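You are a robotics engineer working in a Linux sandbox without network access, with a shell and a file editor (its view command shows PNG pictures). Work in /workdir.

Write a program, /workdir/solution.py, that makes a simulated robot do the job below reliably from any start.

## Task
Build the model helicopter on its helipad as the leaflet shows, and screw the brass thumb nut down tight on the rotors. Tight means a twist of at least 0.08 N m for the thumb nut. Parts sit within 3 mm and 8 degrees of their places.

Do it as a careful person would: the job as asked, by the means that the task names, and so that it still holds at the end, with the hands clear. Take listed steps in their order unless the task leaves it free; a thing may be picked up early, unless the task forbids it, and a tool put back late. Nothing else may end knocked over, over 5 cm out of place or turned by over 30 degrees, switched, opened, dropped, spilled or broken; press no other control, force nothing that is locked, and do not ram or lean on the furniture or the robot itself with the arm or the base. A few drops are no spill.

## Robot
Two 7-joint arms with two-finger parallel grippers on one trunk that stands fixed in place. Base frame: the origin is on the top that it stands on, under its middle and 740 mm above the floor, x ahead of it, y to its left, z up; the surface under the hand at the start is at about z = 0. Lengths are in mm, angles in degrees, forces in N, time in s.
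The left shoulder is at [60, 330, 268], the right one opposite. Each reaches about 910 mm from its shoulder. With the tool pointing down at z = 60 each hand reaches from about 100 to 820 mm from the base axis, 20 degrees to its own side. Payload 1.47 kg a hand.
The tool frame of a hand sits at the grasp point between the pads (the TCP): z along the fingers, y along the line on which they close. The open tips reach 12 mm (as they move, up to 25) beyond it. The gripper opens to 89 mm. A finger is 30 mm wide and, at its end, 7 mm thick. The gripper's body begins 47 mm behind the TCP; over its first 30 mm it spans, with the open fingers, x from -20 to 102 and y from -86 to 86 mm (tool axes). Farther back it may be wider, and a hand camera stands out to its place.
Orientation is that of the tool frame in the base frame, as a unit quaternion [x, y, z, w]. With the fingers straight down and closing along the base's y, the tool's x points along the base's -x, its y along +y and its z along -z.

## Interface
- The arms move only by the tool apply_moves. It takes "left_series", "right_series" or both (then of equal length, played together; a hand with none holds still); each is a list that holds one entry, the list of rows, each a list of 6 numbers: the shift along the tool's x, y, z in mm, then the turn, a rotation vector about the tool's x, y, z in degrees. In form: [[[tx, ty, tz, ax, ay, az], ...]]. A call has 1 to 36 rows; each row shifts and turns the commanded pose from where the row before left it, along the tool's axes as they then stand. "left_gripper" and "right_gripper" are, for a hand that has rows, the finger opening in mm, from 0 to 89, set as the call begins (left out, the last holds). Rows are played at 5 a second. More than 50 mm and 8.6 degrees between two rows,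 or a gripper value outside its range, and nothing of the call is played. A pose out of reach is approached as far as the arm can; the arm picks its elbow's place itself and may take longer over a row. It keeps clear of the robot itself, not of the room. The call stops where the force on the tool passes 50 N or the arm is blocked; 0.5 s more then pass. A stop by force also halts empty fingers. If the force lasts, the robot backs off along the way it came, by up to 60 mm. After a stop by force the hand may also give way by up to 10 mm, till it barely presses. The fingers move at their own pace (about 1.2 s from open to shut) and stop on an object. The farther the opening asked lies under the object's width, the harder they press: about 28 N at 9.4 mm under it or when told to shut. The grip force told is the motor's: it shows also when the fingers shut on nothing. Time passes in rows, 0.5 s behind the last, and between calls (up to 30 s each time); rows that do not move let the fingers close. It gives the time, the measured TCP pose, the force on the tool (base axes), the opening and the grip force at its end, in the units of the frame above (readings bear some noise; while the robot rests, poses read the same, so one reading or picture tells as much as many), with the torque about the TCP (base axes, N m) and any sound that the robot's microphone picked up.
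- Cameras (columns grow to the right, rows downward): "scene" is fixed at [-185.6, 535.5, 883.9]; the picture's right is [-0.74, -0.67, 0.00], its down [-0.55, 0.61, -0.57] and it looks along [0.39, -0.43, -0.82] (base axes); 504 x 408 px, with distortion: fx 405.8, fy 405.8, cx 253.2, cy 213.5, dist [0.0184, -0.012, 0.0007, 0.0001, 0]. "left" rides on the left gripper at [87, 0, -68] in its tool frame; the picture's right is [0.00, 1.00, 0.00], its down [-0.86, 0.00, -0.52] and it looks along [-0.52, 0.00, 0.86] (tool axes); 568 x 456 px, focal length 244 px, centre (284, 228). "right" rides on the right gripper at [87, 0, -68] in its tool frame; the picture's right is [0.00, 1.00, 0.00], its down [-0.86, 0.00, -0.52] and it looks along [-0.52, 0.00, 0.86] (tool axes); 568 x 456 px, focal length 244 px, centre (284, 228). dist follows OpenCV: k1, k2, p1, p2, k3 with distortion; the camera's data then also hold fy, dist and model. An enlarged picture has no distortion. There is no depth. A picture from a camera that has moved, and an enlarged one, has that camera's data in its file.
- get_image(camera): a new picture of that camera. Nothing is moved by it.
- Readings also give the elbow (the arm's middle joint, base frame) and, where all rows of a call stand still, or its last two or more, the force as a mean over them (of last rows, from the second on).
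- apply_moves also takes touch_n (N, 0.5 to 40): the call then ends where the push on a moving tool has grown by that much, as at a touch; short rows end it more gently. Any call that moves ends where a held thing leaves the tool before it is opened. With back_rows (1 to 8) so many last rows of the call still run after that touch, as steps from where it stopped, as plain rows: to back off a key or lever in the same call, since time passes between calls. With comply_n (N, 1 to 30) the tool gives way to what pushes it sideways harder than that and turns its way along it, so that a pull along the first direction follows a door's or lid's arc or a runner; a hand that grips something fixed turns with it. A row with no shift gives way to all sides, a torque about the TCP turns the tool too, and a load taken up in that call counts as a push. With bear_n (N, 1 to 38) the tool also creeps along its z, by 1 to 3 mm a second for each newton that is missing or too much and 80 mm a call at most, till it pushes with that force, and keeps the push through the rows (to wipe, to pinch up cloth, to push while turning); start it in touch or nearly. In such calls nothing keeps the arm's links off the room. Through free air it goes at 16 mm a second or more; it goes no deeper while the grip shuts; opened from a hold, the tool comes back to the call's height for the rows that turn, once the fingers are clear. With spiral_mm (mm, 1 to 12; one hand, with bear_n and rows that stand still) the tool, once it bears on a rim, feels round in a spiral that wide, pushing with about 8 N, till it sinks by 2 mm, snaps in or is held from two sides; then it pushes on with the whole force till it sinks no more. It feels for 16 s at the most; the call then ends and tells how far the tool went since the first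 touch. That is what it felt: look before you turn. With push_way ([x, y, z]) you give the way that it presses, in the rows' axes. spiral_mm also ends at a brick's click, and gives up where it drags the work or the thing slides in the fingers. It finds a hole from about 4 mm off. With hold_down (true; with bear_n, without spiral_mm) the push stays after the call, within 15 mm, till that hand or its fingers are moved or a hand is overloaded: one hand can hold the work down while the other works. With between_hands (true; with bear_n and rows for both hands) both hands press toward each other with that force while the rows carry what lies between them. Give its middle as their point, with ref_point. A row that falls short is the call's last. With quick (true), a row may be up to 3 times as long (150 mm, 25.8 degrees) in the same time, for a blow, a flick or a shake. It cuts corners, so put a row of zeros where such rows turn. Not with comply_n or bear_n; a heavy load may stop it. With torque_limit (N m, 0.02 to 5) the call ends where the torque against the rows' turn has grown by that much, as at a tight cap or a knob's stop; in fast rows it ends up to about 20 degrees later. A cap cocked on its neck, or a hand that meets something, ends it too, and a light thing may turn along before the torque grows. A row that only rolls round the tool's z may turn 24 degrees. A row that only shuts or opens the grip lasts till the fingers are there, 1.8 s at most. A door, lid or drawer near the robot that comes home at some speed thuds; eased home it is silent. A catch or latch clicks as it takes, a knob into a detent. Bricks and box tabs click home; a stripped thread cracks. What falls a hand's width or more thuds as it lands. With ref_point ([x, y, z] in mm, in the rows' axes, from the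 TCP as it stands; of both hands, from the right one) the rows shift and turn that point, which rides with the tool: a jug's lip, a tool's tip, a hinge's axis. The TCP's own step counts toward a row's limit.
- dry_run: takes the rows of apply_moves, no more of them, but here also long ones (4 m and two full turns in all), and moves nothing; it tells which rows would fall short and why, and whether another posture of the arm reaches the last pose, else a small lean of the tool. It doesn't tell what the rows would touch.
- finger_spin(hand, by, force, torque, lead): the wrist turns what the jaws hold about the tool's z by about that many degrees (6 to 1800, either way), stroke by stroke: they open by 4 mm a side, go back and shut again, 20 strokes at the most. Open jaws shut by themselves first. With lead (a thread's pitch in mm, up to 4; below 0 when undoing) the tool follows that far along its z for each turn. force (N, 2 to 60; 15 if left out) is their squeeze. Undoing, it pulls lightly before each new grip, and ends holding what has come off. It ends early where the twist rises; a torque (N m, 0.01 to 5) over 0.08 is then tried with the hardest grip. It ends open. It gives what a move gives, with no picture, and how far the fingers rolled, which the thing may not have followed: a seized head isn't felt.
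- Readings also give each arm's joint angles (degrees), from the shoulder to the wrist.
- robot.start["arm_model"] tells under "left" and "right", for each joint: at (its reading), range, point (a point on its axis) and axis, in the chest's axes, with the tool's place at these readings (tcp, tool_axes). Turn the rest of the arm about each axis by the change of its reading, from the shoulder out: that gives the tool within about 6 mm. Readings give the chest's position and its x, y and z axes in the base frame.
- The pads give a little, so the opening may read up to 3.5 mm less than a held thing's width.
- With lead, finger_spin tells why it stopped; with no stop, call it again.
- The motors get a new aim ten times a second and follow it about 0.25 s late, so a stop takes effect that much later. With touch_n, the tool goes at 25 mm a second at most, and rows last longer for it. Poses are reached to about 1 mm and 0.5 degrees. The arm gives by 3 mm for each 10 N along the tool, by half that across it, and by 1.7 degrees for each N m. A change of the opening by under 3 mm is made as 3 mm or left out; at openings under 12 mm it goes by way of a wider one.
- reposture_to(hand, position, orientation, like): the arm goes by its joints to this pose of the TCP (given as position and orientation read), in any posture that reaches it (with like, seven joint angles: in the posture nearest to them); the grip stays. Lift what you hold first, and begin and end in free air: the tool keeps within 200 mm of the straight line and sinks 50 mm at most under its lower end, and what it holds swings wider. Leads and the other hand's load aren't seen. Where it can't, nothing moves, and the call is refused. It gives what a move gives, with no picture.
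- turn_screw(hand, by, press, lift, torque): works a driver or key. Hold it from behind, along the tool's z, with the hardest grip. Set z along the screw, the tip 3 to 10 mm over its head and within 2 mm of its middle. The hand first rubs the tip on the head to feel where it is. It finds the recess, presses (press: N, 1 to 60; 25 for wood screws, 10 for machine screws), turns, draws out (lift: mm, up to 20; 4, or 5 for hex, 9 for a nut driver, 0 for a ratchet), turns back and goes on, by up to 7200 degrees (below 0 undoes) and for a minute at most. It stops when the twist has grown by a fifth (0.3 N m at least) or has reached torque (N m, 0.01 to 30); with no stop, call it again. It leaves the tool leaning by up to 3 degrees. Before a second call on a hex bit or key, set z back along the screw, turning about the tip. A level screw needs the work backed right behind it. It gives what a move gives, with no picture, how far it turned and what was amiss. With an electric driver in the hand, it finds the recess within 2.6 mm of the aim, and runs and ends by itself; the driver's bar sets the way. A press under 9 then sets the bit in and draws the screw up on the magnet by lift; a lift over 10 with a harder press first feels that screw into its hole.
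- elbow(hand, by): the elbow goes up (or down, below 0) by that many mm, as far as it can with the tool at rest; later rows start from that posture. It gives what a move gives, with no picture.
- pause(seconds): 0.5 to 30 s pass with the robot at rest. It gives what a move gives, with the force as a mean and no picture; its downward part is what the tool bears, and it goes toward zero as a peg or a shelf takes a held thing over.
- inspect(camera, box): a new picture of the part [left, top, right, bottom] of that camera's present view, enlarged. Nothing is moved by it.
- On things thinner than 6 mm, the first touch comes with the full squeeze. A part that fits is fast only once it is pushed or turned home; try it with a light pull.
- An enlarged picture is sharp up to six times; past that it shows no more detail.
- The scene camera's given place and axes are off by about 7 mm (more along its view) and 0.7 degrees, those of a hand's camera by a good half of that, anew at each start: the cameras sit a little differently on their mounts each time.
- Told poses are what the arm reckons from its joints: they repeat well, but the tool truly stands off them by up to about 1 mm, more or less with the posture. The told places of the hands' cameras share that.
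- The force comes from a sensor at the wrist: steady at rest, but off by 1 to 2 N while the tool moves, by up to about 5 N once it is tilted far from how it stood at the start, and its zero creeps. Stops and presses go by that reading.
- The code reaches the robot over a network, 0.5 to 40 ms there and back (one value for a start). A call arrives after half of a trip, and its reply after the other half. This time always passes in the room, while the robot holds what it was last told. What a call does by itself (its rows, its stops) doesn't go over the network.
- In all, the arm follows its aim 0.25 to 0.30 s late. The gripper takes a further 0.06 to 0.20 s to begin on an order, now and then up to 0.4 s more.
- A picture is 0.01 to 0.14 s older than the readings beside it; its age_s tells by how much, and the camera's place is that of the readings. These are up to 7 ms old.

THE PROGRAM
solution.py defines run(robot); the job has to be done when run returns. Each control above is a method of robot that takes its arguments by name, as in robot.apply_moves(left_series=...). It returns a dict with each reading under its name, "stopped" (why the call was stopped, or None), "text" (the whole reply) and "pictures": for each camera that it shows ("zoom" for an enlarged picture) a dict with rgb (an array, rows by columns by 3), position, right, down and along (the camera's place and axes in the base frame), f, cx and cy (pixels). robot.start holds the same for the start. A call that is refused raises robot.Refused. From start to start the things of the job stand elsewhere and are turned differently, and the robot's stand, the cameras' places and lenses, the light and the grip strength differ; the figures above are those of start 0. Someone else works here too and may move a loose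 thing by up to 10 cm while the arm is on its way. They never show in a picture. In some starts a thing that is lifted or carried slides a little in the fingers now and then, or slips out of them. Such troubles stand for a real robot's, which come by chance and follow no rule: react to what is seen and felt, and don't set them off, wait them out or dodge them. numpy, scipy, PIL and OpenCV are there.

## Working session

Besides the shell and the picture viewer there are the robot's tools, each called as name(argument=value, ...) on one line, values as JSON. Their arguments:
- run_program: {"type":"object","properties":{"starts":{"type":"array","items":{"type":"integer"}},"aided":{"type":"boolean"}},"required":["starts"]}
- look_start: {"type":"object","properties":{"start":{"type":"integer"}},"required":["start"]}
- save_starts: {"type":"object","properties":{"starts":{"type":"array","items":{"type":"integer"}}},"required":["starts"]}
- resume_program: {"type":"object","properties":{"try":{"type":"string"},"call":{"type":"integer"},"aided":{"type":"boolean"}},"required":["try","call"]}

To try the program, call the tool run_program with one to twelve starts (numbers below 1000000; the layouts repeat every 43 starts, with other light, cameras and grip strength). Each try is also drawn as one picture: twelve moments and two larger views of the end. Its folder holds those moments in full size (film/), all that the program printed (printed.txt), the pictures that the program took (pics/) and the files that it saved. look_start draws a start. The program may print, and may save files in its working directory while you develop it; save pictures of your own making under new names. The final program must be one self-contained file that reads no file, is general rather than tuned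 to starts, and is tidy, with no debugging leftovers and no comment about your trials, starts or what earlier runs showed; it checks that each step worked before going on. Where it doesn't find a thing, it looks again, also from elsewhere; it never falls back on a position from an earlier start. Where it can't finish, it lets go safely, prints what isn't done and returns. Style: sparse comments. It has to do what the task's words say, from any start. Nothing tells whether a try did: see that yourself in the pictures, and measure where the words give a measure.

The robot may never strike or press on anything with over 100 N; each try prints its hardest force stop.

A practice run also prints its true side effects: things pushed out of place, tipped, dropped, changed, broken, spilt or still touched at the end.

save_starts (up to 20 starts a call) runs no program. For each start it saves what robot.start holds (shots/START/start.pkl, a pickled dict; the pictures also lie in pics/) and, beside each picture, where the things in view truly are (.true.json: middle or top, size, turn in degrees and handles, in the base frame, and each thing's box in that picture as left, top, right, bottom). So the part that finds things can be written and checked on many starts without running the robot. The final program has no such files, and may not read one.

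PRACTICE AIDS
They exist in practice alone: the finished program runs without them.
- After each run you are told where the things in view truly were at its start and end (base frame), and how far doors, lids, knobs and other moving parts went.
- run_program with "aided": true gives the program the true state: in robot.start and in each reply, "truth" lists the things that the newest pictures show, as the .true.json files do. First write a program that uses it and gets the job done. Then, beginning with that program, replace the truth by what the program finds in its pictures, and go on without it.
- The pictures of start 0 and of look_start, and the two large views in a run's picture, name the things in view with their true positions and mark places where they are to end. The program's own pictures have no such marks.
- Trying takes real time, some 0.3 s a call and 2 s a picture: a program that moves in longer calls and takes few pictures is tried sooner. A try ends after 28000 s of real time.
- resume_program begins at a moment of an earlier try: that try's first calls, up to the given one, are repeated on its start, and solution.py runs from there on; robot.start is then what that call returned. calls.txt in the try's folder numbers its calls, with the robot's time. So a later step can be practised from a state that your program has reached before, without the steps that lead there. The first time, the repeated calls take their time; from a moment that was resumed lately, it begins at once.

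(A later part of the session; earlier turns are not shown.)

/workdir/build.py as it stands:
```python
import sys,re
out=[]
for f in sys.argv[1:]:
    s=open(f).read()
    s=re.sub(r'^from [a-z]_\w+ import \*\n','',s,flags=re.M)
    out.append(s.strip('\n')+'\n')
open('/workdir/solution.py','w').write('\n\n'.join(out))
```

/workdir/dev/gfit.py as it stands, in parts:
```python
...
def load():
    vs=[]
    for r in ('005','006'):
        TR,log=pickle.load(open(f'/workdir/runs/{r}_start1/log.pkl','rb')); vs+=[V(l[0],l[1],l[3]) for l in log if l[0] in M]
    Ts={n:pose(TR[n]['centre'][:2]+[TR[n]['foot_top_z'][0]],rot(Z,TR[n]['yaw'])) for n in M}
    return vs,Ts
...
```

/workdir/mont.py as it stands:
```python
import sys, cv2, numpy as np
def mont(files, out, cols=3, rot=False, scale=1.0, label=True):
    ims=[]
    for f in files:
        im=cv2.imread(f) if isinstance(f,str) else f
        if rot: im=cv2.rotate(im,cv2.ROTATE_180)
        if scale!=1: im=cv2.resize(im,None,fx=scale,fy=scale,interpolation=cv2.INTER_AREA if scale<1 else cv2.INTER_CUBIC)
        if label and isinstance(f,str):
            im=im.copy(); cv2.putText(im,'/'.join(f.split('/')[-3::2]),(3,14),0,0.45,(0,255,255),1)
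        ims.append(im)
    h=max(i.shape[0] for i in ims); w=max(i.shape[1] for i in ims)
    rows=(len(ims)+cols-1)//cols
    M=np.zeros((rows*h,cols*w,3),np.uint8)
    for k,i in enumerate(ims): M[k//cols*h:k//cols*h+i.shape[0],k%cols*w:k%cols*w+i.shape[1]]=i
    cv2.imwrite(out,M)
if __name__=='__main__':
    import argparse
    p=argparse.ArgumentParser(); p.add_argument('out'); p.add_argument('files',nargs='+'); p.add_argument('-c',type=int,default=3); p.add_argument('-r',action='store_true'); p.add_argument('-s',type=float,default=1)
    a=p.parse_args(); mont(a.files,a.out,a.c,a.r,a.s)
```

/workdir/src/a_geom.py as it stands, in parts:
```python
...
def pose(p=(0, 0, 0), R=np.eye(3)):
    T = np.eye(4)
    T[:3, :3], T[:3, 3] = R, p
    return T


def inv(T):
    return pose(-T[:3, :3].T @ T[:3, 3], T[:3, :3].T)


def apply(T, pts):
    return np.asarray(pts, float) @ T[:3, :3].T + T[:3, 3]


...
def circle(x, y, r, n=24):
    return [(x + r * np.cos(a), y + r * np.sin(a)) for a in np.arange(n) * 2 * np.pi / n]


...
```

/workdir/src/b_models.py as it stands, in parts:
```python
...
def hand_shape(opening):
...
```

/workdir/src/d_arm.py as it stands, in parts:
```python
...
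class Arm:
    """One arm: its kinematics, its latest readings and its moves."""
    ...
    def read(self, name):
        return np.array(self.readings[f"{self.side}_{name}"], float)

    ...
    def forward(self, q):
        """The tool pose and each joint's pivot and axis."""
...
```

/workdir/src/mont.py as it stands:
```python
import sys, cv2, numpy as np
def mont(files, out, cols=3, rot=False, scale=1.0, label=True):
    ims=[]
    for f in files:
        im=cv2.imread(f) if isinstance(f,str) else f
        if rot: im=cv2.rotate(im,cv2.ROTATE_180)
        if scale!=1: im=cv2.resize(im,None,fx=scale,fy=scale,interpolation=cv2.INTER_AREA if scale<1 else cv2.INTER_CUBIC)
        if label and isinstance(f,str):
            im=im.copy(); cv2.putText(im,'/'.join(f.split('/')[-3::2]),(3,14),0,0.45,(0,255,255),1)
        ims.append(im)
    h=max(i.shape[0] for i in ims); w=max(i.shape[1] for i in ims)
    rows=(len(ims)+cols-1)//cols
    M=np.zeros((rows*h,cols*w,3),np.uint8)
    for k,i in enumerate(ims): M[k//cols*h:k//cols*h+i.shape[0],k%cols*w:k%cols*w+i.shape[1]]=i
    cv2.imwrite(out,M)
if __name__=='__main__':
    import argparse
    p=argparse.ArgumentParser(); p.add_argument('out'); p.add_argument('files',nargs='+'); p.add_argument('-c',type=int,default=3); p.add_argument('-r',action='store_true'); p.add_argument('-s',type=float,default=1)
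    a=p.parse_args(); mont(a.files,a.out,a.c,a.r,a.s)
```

View /workdir/tmp/a.png

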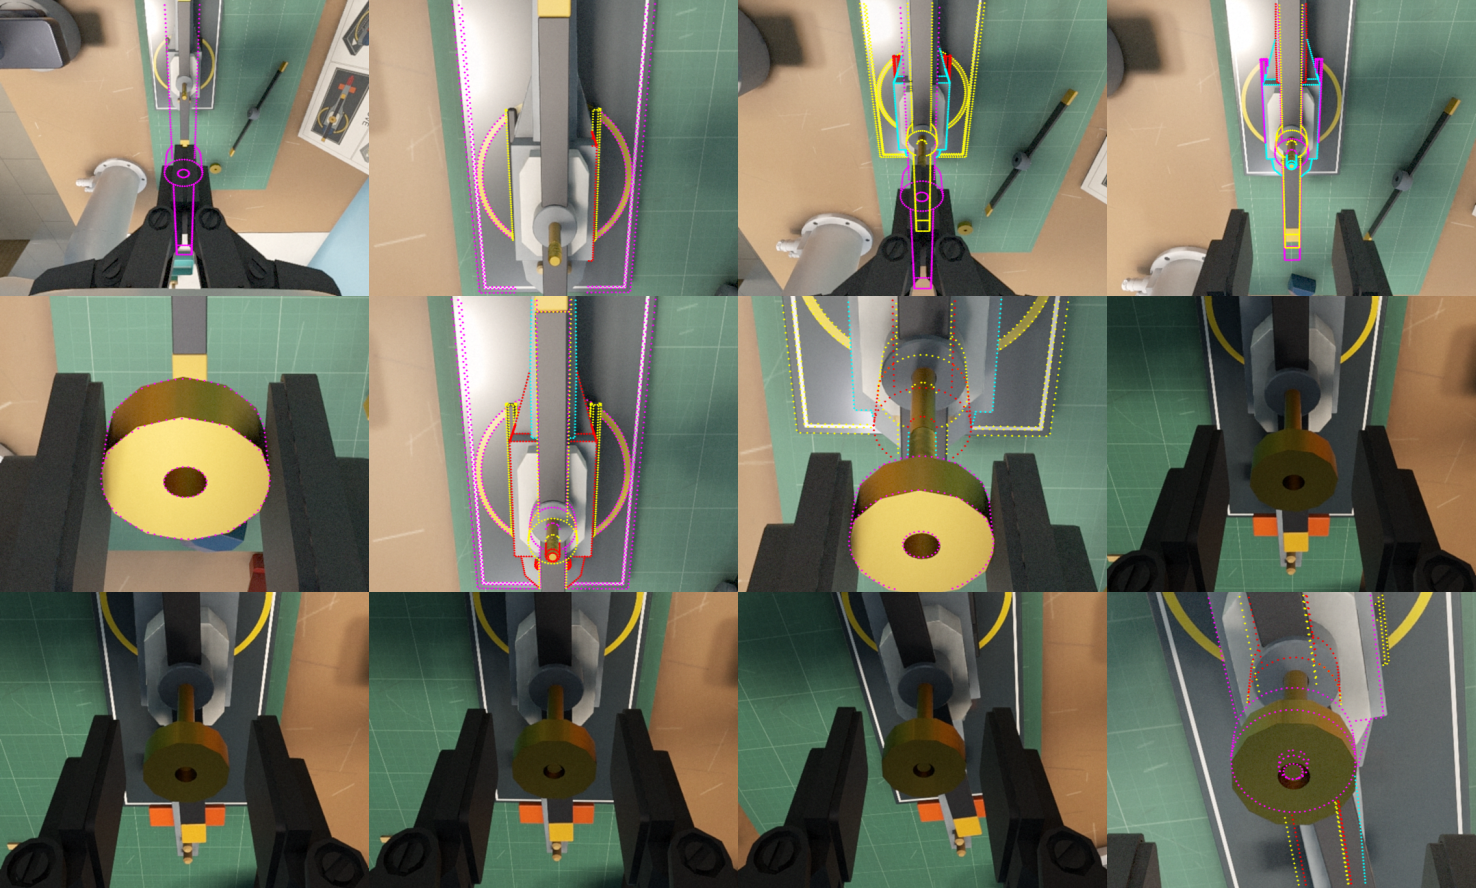

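```bash
cd /workdir && cat > t3.py <<'E'
def run(robot):
    print({k:v for k,v in robot.start.items() if k not in('pictures','truth','text') and not k.startswith('left')})
    for tq in (0.12,0.12,0.2,0.3):
        r=robot.finger_spin(hand='right',by=360,lead=1.0,torque=tq)
        print(tq,{k:v for k,v in r.items() if k not in('pictures','truth','text') and not k.startswith('left')})
        r=robot.get_image(camera='right')
        print([(t['name'],t['centre'],t['yaw']) for t in r['truth'] if t['name'] in ('helipad','thumb nut','cabin','rotor')])
    print([t for t in r['truth']])
E
python3 build.py t3.py; ls runs/019_start1/pics | head -40
```

```text
180_zoom.json
180_zoom.png
182_zoom.json
182_zoom.png
189_zoom.json
189_zoom.png
190_zoom.json
190_zoom.png
192_zoom.json
192_zoom.png
198_zoom.json
198_zoom.png
205_zoom.json
205_zoom.png
208_zoom.json
208_zoom.png
222_zoom.json
222_zoom.png
223_zoom.json
223_zoom.png
225_zoom.json
225_zoom.png
229_zoom.json
229_zoom.png
232_zoom.json
232_zoom.png
235_zoom.json
235_zoom.png
237_zoom.json
237_zoom.png
240_zoom.json
240_zoom.png
```

resume_program(try="019_start1", call=197, aided=true)

```text
start 1: the program ran to its end; ended at 264 s after 8 calls; force stops 0; side effects: none; picture: runs/020_start1/film.png
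truly, at the start (base frame, mm): helipad middle [217.0, 5.0, 37.0], turned -90.0 degrees; landing gear middle [334.0, 117.0, 16.0], turned -136.0 degrees; cabin middle [265.0, 307.0, 63.0], turned -90.0 degrees; canopy middle [228.0, -342.0, 21.0], turned -113.0 degrees; tail boom middle [352.0, 297.0, 20.0], turned 86.0 degrees; tail fin middle [270.0, -395.0, 17.0], turned -12.0 degrees; engine cowl middle [281.0, -185.0, 16.0], turned -104.0 degrees; rotor middle [420.0, 55.0, 15.0], turned -84.0 degrees; rotor middle [350.0, -235.0, 15.0], turned -90.0 degrees; rotor spacer middle [183.0, 319.0, 14.0], turned 176.0 degrees; thumb nut middle [287.0, -287.0, 15.0], turned 158.0 degrees; helicopter leaflet middle [555.0, 5.0, 133.0], turned -90.0 degrees; helicopter project board middle [285.0, 5.0, 6.0], turned -90.0 degrees
truly, at the end (base frame, mm): helipad middle [217.0, 5.0, 37.0], turned -90.0 degrees; landing gear middle [217.0, -45.0, 34.0], turned 90.0 degrees; cabin middle [217.0, -48.0, 96.0], turned -90.0 degrees; canopy middle [228.0, -342.0, 21.0], turned -113.0 degrees; tail boom middle [217.0, 54.0, 77.0], turned -90.0 degrees; tail fin middle [270.0, -395.0, 17.0], turned -12.0 degrees; engine cowl middle [217.0, -41.0, 91.0], turned -90.0 degrees; rotor middle [217.0, -45.0, 106.0], turned -100.0 degrees; rotor middle [347.0, -141.0, 19.0], turned -110.0 degrees; rotor spacer middle [183.0, 319.0, 14.0], turned 176.0 degrees; thumb nut middle [185.0, -2.0, 40.0], turned -160.0 degrees; helicopter project board middle [285.0, 5.0, 6.0], turned -90.0 degrees; helicopter leaflet middle [555.0, 5.0, 133.0], turned -90.0 degrees
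t_orientation': [0.966, 0.258, -0.006, -0.005], 'right_ft_force': [0.3, 0.2, -0.2], 'right_mean force': [0.4, 0.2, -0.28], 'right_ft_torque': [-0.03, 0.05, 0.0], 'right_gripper_width': 0.0, 'right_finger_force': 22.6, 'right_joint angles': [32.9, -27.3, 26.7, 149.1, 15.4, 56.8, 18.3], 'right_elbow': [-30.9, -360.9, 550.0], 'chest position': [0.0, 0.2, 268.1], 'chest axes': [[1.0, 0.0, 0.0], [0.0, 1.0, 0.0], [0.0, 0.0, 1.0]], 'head pan, tilt': [-2.3, 63.3], 'fingers rolled': 0.0, 'strokes': 0}
[('helipad', [217.0, 5.0, 37.0], -90.0), ('cabin', [217.0, -48.0, 96.0], -90.0), ('rotor', [217.0, -45.0, 106.0], -100.0), ('rotor', [347.0, -141.0, 19.0], -110.0), ('thumb nut', [185.0, -2.0, 40.0], -160.0)]
[{'name': 'helipad', 'centre': [217.0, 5.0, 37.0], 'size': [270.0, 110.0, 57.0], 'yaw': -90.0, 'tilt': 0, 'foot_top_z': [8.0, 65.0]}, {'name': 'landing gear', 'centre': [217.0, -45.0, 34.0], 'size': [84.0, 56.0, 15.0], 'yaw': 90.0, 'tilt': 0, 'foot_top_z': [26.0, 41.0]}, {'name': 'cabin', 'centre': [217.0, -48.0, 96.0], 'size': [130.0, 44.0, 110.0], 'yaw': -90.0, 'tilt': 0, 'foot_top_z': [41.0, 151.0]}, {'name': 'canopy', 'centre': [228.0, -342.0, 21.0], 'size': [34.0, 42.0, 25.0], 'yaw': -113.0, 'tilt': 0, 'foot_top_z': [8.0, 33.0]}, {'name': 'tail boom', 'centre': [217.0, 54.0, 77.0], 'size': [132.0, 48.0, 24.0], 'yaw': -90.0, 'tilt': 0, 'foot_top_z': [65.0, 89.0]}, {'name': 'tail fin', 'centre': [270.0, -395.0, 17.0], 'size': [34.0, 14.0, 33.0], 'yaw': -12.0, 'tilt': 0, 'foot_top_z': [0.0, 33.0]}, {'name': 'engine cowl', 'centre': [217.0, -41.0, 91.0], 'size': [52.0, 34.0, 16.0], 'yaw': -90.0, 'tilt': 0, 'foot_top_z': [83.0, 99.0]}, {'name': 'rotor', 'centre': [217.0, -45.0, 106.0], 'size': [208.0, 22.0, 14.0], 'yaw': -100.0, 'tilt': 0, 'foot_top_z': [99.0, 113.0]}, {'name':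 'rotor', 'centre': [347.0, -141.0, 19.0], 'size': [208.0, 22.0, 14.0], 'yaw': -110.0, 'tilt': 90, 'foot_top_z': [4.0, 35.0]}, {'name': 'rotor spacer', 'centre': [183.0, 319.0, 14.0], 'size': [16.0, 16.0, 12.0], 'yaw': 176.0, 'tilt': 0, 'foot_top_z': [8.0, 20.0]}, {'name': 'thumb nut', 'centre': [185.0, -2.0, 40.0], 'size': [26.0, 26.0, 13.0], 'yaw': -160.0, 'tilt': 122, 'foot_top_z': [22.0, 59.0]}, {'name': 'helicopter project board', 'centre': [285.0, 5.0, 6.0], 'size': [760.0, 280.0, 11.0], 'yaw': -90.0, 'tilt': 0, 'foot_top_z': [0.0, 11.0]}, {'name': 'helicopter leaflet', 'centre': [555.0, 5.0, 133.0], 'size': [420.0, 193.0, 265.0], 'yaw': -90.0, 'tilt': 0, 'foot_top_z': [0.0, 265.0]}]
```

```bash
cd /workdir && cut -c1-1200 runs/020_start1/printed.txt | head -5; tail -14 runs/020_start1/calls.txt; python3 mont.py tmp/a.png runs/019_start1/pics/180_zoom.png runs/019_start1/pics/182_zoom.png runs/020_start1/pics/*_right.png -c 3 -s 0.8
```

```text
{'stopped': 'the jaws are shut, and hold nothing', 'clock': 255.8, 'right_position': [217.0, -42.7, 176.7], 'right_orientation': [0.966, 0.258, -0.006, -0.005], 'right_ft_force': [0.4, 0.2, -0.4], 'right_mean force': [0.5, 0.19, -0.33], 'right_ft_torque': [-0.03, 0.06, 0.0], 'right_gripper_width': 0.0, 'right_finger_force': 22.9, 'right_joint angles': [32.9, -27.3, 26.7, 149.1, 15.4, 56.8, 18.3], 'right_elbow': [-30.9, -360.9, 550.0], 'chest position': [0.0, 0.2, 268.1], 'chest axes': [[1.0, 0.0, 0.0], [0.0, 1.0, 0.0], [0.0, 0.0, 1.0]], 'head pan, tilt': [-2.3, 63.3], 'fingers rolled': 0.0, 'strokes': 0, 'arm_model': {'left': {'at': [38.82, -14.57, -14.36, 126.94, -3.9, 67.26, -153.61], 'range': [[-175.0, 175.0], [-116.0, 118.0], [-175.0, 175.0], [-3.0, 181.0], [-175.0, 175.0], [-95.0, 178.0], [-175.0, 175.0]], 'point': [[60.0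, 330.0, 0.0], [60.0, 330.0, 0.0], [2.6, 376.2, 283.6], [49.1, 355.5, 296.4], [361.1, 206.4, 235.2], [361.1, 206.4, 235.2], [429.2, 172.7, 138.1]], 'axis': [[0.0, 0.0, -1.0], [0.6268, 0.7792, 0.0], [0.196, -0.1577, -0.9679], [0.4202, 0.9053, -0.0624], [-0.8259, 0.41, 0.387], [0.4448, 0.8956, 0.0004], [0.0002, -0.0005, 1.0]], 'slides': [False, False, False, Fal
0.12 {'stopped': 'the jaws are shut, and hold nothing', 'clock': 257.9, 'right_position': [217.0, -42.7, 176.7], 'right_orientation': [0.966, 0.258, -0.006, -0.005], 'right_ft_force': [0.4, 0.2, -0.3], 'right_mean force': [0.48, 0.18, -0.3], 'right_ft_torque': [-0.03, 0.06, 0.0], 'right_gripper_width': 0.0, 'right_finger_force': 22.6, 'right_joint angles': [32.9, -27.3, 26.7, 149.1, 15.4, 56.8, 18.3], 'right_elbow': [-30.9, -360.9, 550.0], 'chest position': [0.0, 0.2, 268.1], 'chest axes': [[1.0, 0.0, 0.0], [0.0, 1.0, 0.0], [0.0, 0.0, 1.0]], 'head pan, tilt': [-2.3, 63.3], 'fingers rolled': 0.0, 'strokes': 0}
[('helipad', [217.0, 5.0, 37.0], -90.0), ('cabin', [217.0, -48.0, 96.0], -90.0), ('rotor', [217.0, -45.0, 106.0], -100.0), ('rotor', [347.0, -141.0, 19.0], -110.0), ('thumb nut', [185.0, -2.0, 40.0], -160.0)]
0.12 {'stopped': 'the jaws are shut, and hold nothing', 'clock': 259.9, 'right_position': [217.0, -42.7, 176.7], 'right_orientation': [0.966, 0.258, -0.006, -0.005], 'right_ft_force': [0.5, 0.1, -0.1], 'right_mean force': [0.47, 0.21, -0.29], 'right_ft_torque': [-0.01, 0.08, 0.0], 'right_gripper_width': 0.0, 'right_finger_force': 22.2, 'right_joint angles': [32.9, -27.3, 26.7, 149.1, 15.4, 56.8, 18.3], 'right_elbow': [-30.9, -360.9, 550.0], 'chest position': [0.0, 0.2, 268.1], 'chest axes': [[1.0, 0.0, 0.0], [0.0, 1.0, 0.0], [0.0, 0.0, 1.0]], 'head pan, tilt': [-2.3, 63.3], 'fingers rolled': 0.0, 'strokes':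 0}
[('helipad', [217.0, 5.0, 37.0], -90.0), ('cabin', [217.0, -48.0, 96.0], -90.0), ('rotor', [217.0, -45.0, 106.0], -100.0), ('rotor', [347.0, -141.0, 19.0], -110.0), ('thumb nut', [185.0, -2.0, 40.0], -160.0)]
192 230.1 s apply_moves
193 251.6 s finger_spin
194 251.7 s inspect
195 253.7 s finger_spin
196 253.7 s inspect
197 255.8 s finger_spin
198 257.9 s finger_spin
199 257.9 s get_image
200 259.9 s finger_spin
201 260.0 s get_image
202 262.0 s finger_spin
203 262.1 s get_image
204 264.1 s finger_spin
205 264.1 s get_image
```

View /workdir/tmp/a.png

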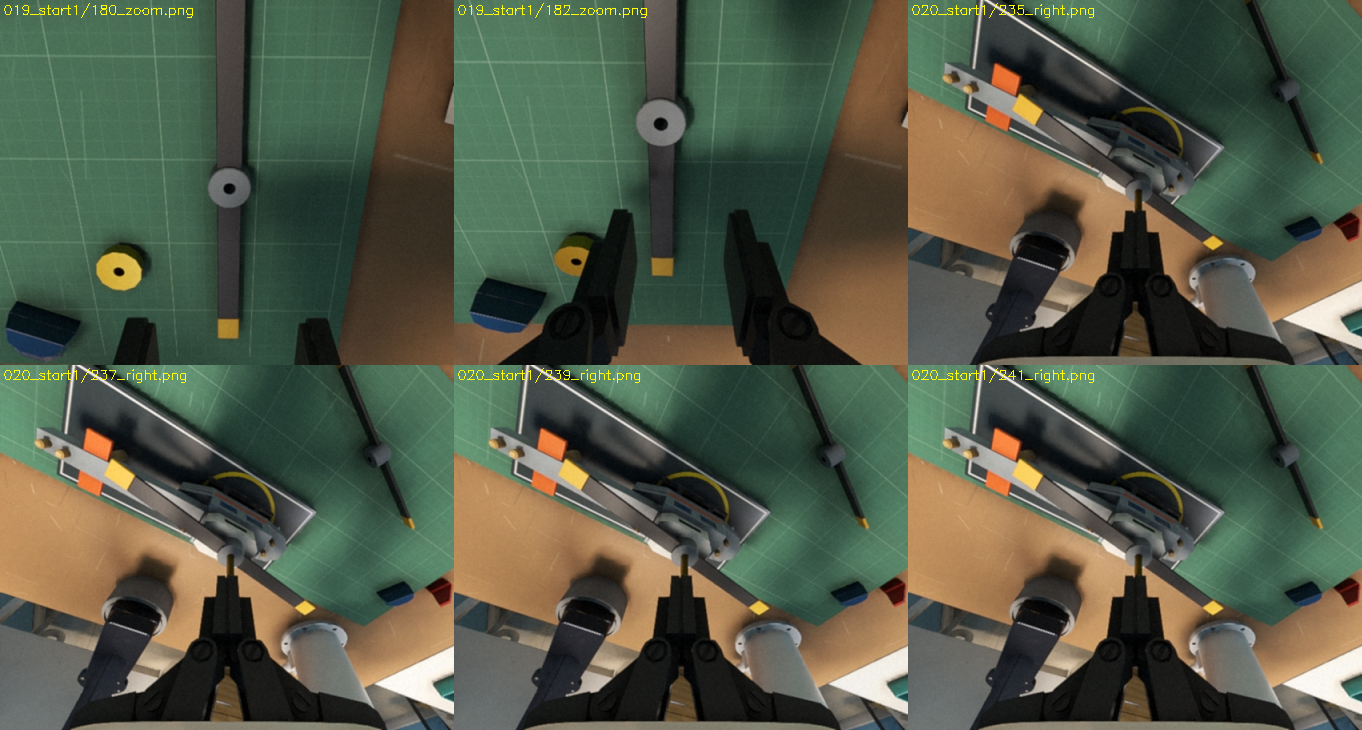

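```bash
cd /workdir && cat > t3.py <<'E'
def run(robot):
    print(robot.start['right_position'],robot.start['clock'])
    for i in range(14):
        r=robot.apply_moves(right_series=[[[0,0,4 if i<9 else 0,0,0,0]]])
        r=robot.get_image(camera='right')
        print(r['clock'],r['right_position'],[(t['centre'],t['yaw'],t['tilt']) for t in r['truth'] if t['name'] in ('rotor',)])
E
python3 build.py t3.py
```

```text
(no output)
```

resume_program(try="019_start1", call=153, aided=true)

```text
start 1: the program crashed; ended at 191 s after 2 calls; force stops 0; side effects: none; picture: runs/021_start1/film.png
truly, at the start (base frame, mm): helipad middle [217.0, 5.0, 37.0], turned -90.0 degrees; landing gear middle [334.0, 117.0, 16.0], turned -136.0 degrees; cabin middle [265.0, 307.0, 63.0], turned -90.0 degrees; canopy middle [228.0, -342.0, 21.0], turned -113.0 degrees; tail boom middle [352.0, 297.0, 20.0], turned 86.0 degrees; tail fin middle [270.0, -395.0, 17.0], turned -12.0 degrees; engine cowl middle [281.0, -185.0, 16.0], turned -104.0 degrees; rotor middle [420.0, 55.0, 15.0], turned -84.0 degrees; rotor middle [350.0, -235.0, 15.0], turned -90.0 degrees; rotor spacer middle [183.0, 319.0, 14.0], turned 176.0 degrees; thumb nut middle [287.0, -287.0, 15.0], turned 158.0 degrees; helicopter leaflet middle [555.0, 5.0, 133.0], turned -90.0 degrees; helicopter project board middle [285.0, 5.0, 6.0], turned -90.0 degrees
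truly, at the end (base frame, mm): helipad middle [217.0, 5.0, 37.0], turned -90.0 degrees; landing gear middle [217.0, -45.0, 34.0], turned 90.0 degrees; cabin middle [217.0, -48.0, 96.0], turned -90.0 degrees; canopy middle [228.0, -342.0, 21.0], turned -113.0 degrees; tail boom middle [217.0, 54.0, 77.0], turned -90.0 degrees; tail fin middle [270.0, -395.0, 17.0], turned -12.0 degrees; engine cowl middle [217.0, -41.0, 91.0], turned -90.0 degrees; rotor middle [217.0, -45.0, 106.0], turned -90.0 degrees; rotor middle [328.0, -139.0, 15.0], turned -96.0 degrees; rotor spacer middle [183.0, 319.0, 14.0], turned 176.0 degrees; thumb nut middle [287.0, -287.0, 15.0], turned 158.0 degrees; helicopter project board middle [285.0, 5.0, 6.0], turned -90.0 degrees; helicopter leaflet middle [555.0, 5.0, 133.0], turned -90.0 degrees
[349.7, -235.0, 75.0] 189.7
Traceback (most recent call last):
  File "solution.py", line 6, in run
    print(r['clock'],r['right_position'],[(t['centre'],t['yaw'],t['tilt']) for t in r['truth'] if t['name'] in ('rotor',)])
          ~^^^^^^^^^
KeyError: 'clock'
```

```bash
cd /workdir && cat > dev/arms.py <<'E'
import pickle,sys,numpy as np,cv2
sys.path.insert(0,'src')
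from mont import mont
from b_models import *
from d_arm import *
class Rb: pass
def balls(a,q):
    T,p,ax=a.forward(q); S,U,E,W,F=p[0],p[2],p[3],p[5],p[6]; z=T[:3,2]
    fore=ax[4]*np.sign(ax[4]@(W-E)); K=W-342*fore
    out=[(S-Z*h,r) for h,r in ((250,65),(180,52),(110,52))]
    out+=[(S+s*45*ax[1],58) for s in (-1,1)]+[(S+(U-S)*t,58) for t in (.3,.55,.8)]+[(E+s*35*ax[3],55) for s in (-1,1)]
    out+=[(K+fore*d,50) for d in (70,140,210,280)]+[(W+s*30*ax[5],48) for s in (-1,1)]+[(F-z*d,45) for d in (110,60,10)]
    return out,T
ims=[]
for s in (6,1,0,3):
    d=pickle.load(open(f'shots/{s}/start.pkl','rb')); p=d['pictures']['scene']; rb=Rb(); rb.start=d
    k=1.5; im=cv2.resize(p['rgb'][:,:,::-1],None,fx=k,fy=k,interpolation=cv2.INTER_CUBIC)
    C=pose(p['position'],np.c_[p['right'],p['down'],p['along']])
    def pr(x):
        q=apply(inv(C),x); return (q[...,:2]/q[...,2:]*p['f']+[p['cx'],p['cy']])*k,q[...,2]
    for side in ('left','right'):
        a=Arm(rb,side,d); bs,T=balls(a,a.joints)
        for c,r in bs:
            u,dep=pr(c)
            if dep>50: cv2.circle(im,tuple(int(x) for x in u),int(r*p['f']*k/dep),(0,0,255),1,cv2.LINE_AA)
        h=hand_shape(89)
        for e0,e1 in zip(*h.ends):
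            cv2.line(im,tuple(int(x) for x in pr(apply(T,e0))[0]),tuple(int(x) for x in pr(apply(T,e1))[0]),(255,0,255),1)
    ims.append(im)
mont(ims,'tmp/a.png',2)
E
python3 dev/arms.py
```

```text
(no output)
```

View /workdir/tmp/a.png

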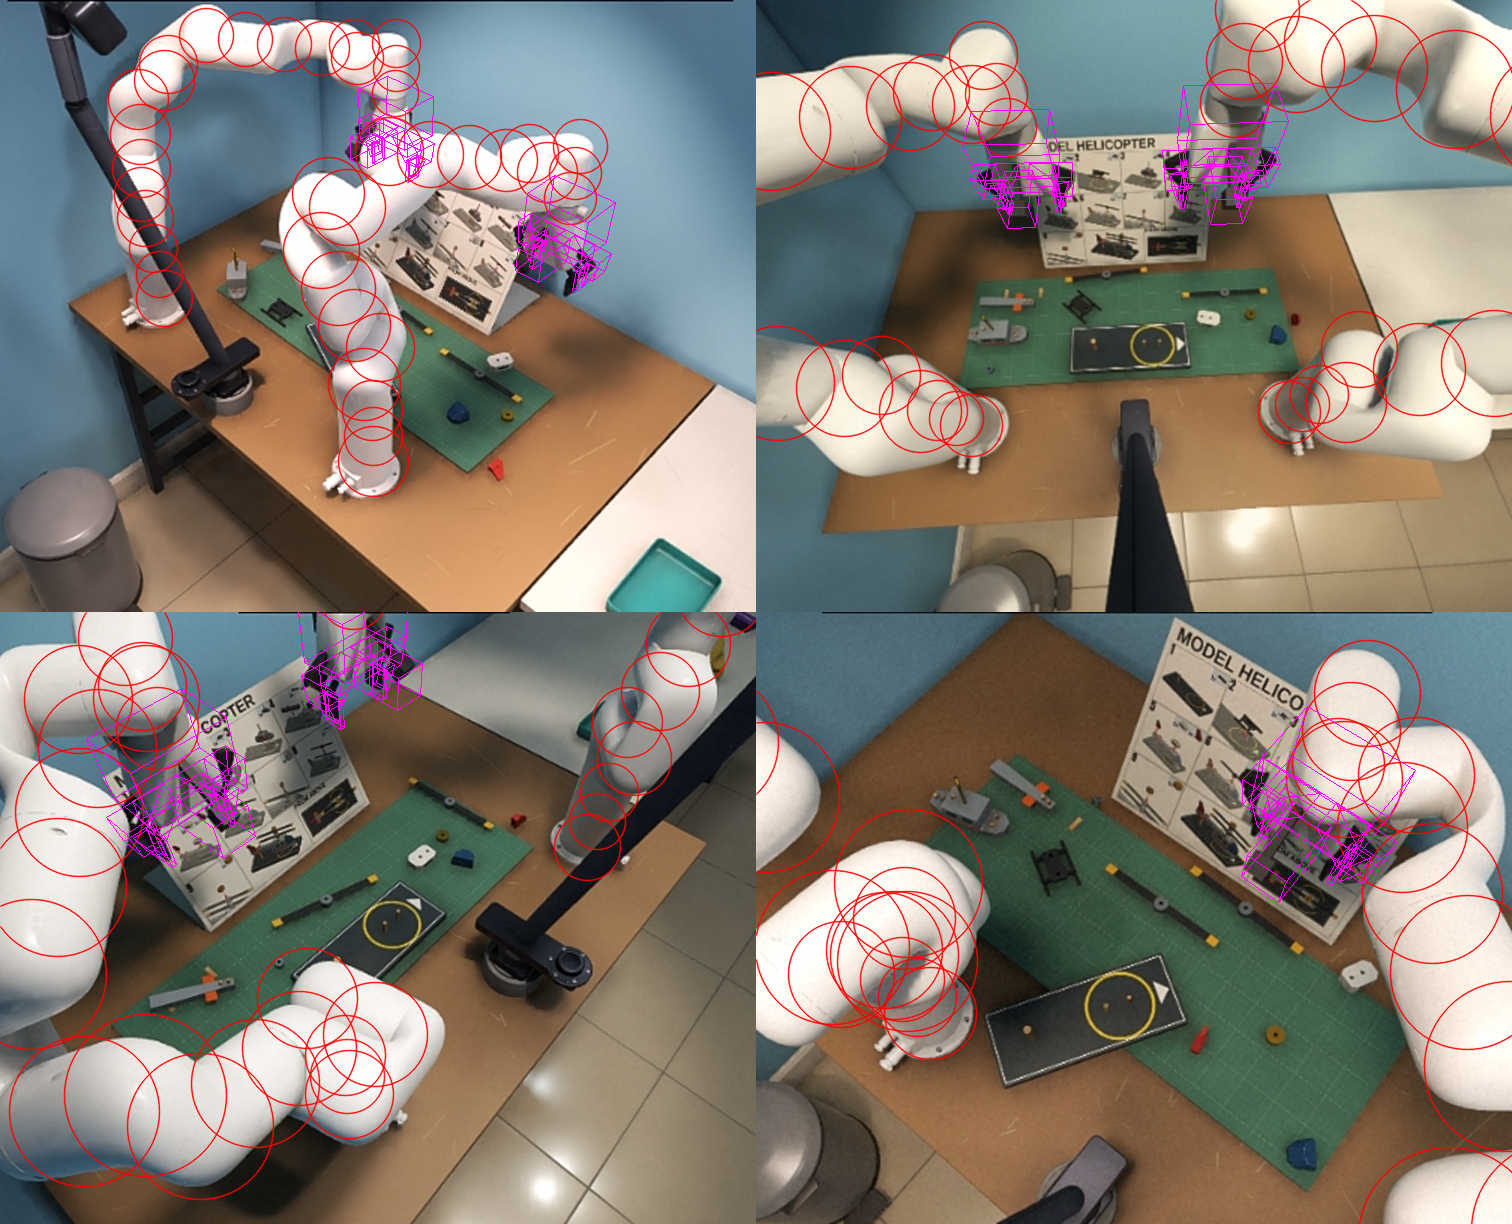

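```bash
cd /workdir && python3 - <<'E'
s=open('dev/arms.py').read()
a=s.index('    out=[(S-Z'); b=s.index('    return out,T')
s=s[:a]+'''    left=np.cross(Z,W-S); l2,l4,l6=(ax[j]*np.sign(ax[j]@left) for j in (1,3,5))
    out=[(S-Z*h,r) for h,r in ((255,64),(180,48),(100,48))]
    out+=[(S+(U-S)*t-l2*o,r) for t,o,r in ((0,0,54),(0,85,54),(.25,80,52),(.5,30,55),(.75,0,52))]
    out+=[(E+l4*o,48) for o in (0,70)]+[(K+fore*d+l4*o,r) for d,o,r in ((30,65,48),(100,20,48),(170,0,45))]
    out+=[(K+fore*d-l6*o,r) for d,o,r in ((230,20,45),(285,60,38),(342,65,40),(342,0,42))]+[(F-z*d,42) for d in (105,55,5)]
'''+s[b:]
s=s.replace('(6,1,0,3)','(6,1,0,5)')
open('dev/arms.py','w').write(s)
E
python3 dev/arms.py
```

```text
(no output)
```

View /workdir/tmp/a.png

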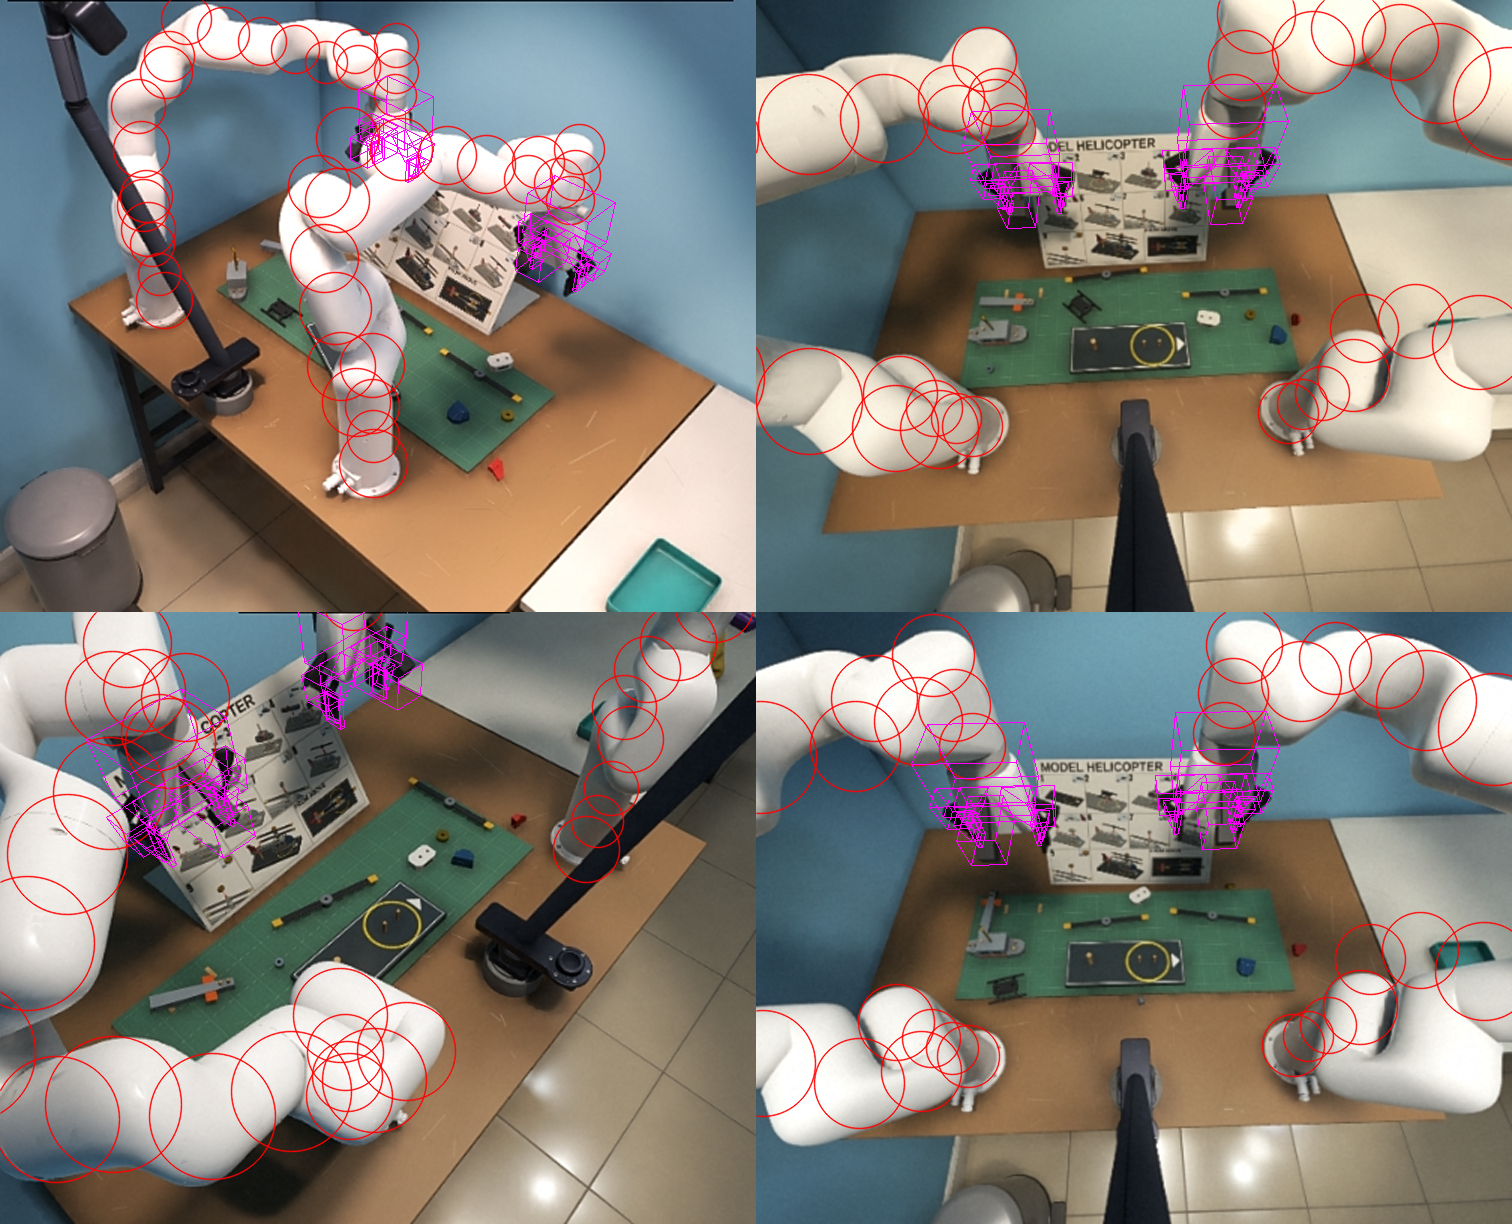

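```bash
cd /workdir && python3 - <<'E'
s=open('dev/arms.py').read()
s=s.replace("left=np.cross(Z,W-S);","left=np.cross(Z,W-S)*-a.sign;").replace("((0,0,54),(0,85,54)","((0,-20,54),(0,85,54)")
s=s.replace('(6,1,0,5)','(6,5)')
open('dev/arms.py','w').write(s)
E
python3 dev/arms.py
```

```text
(no output)
```

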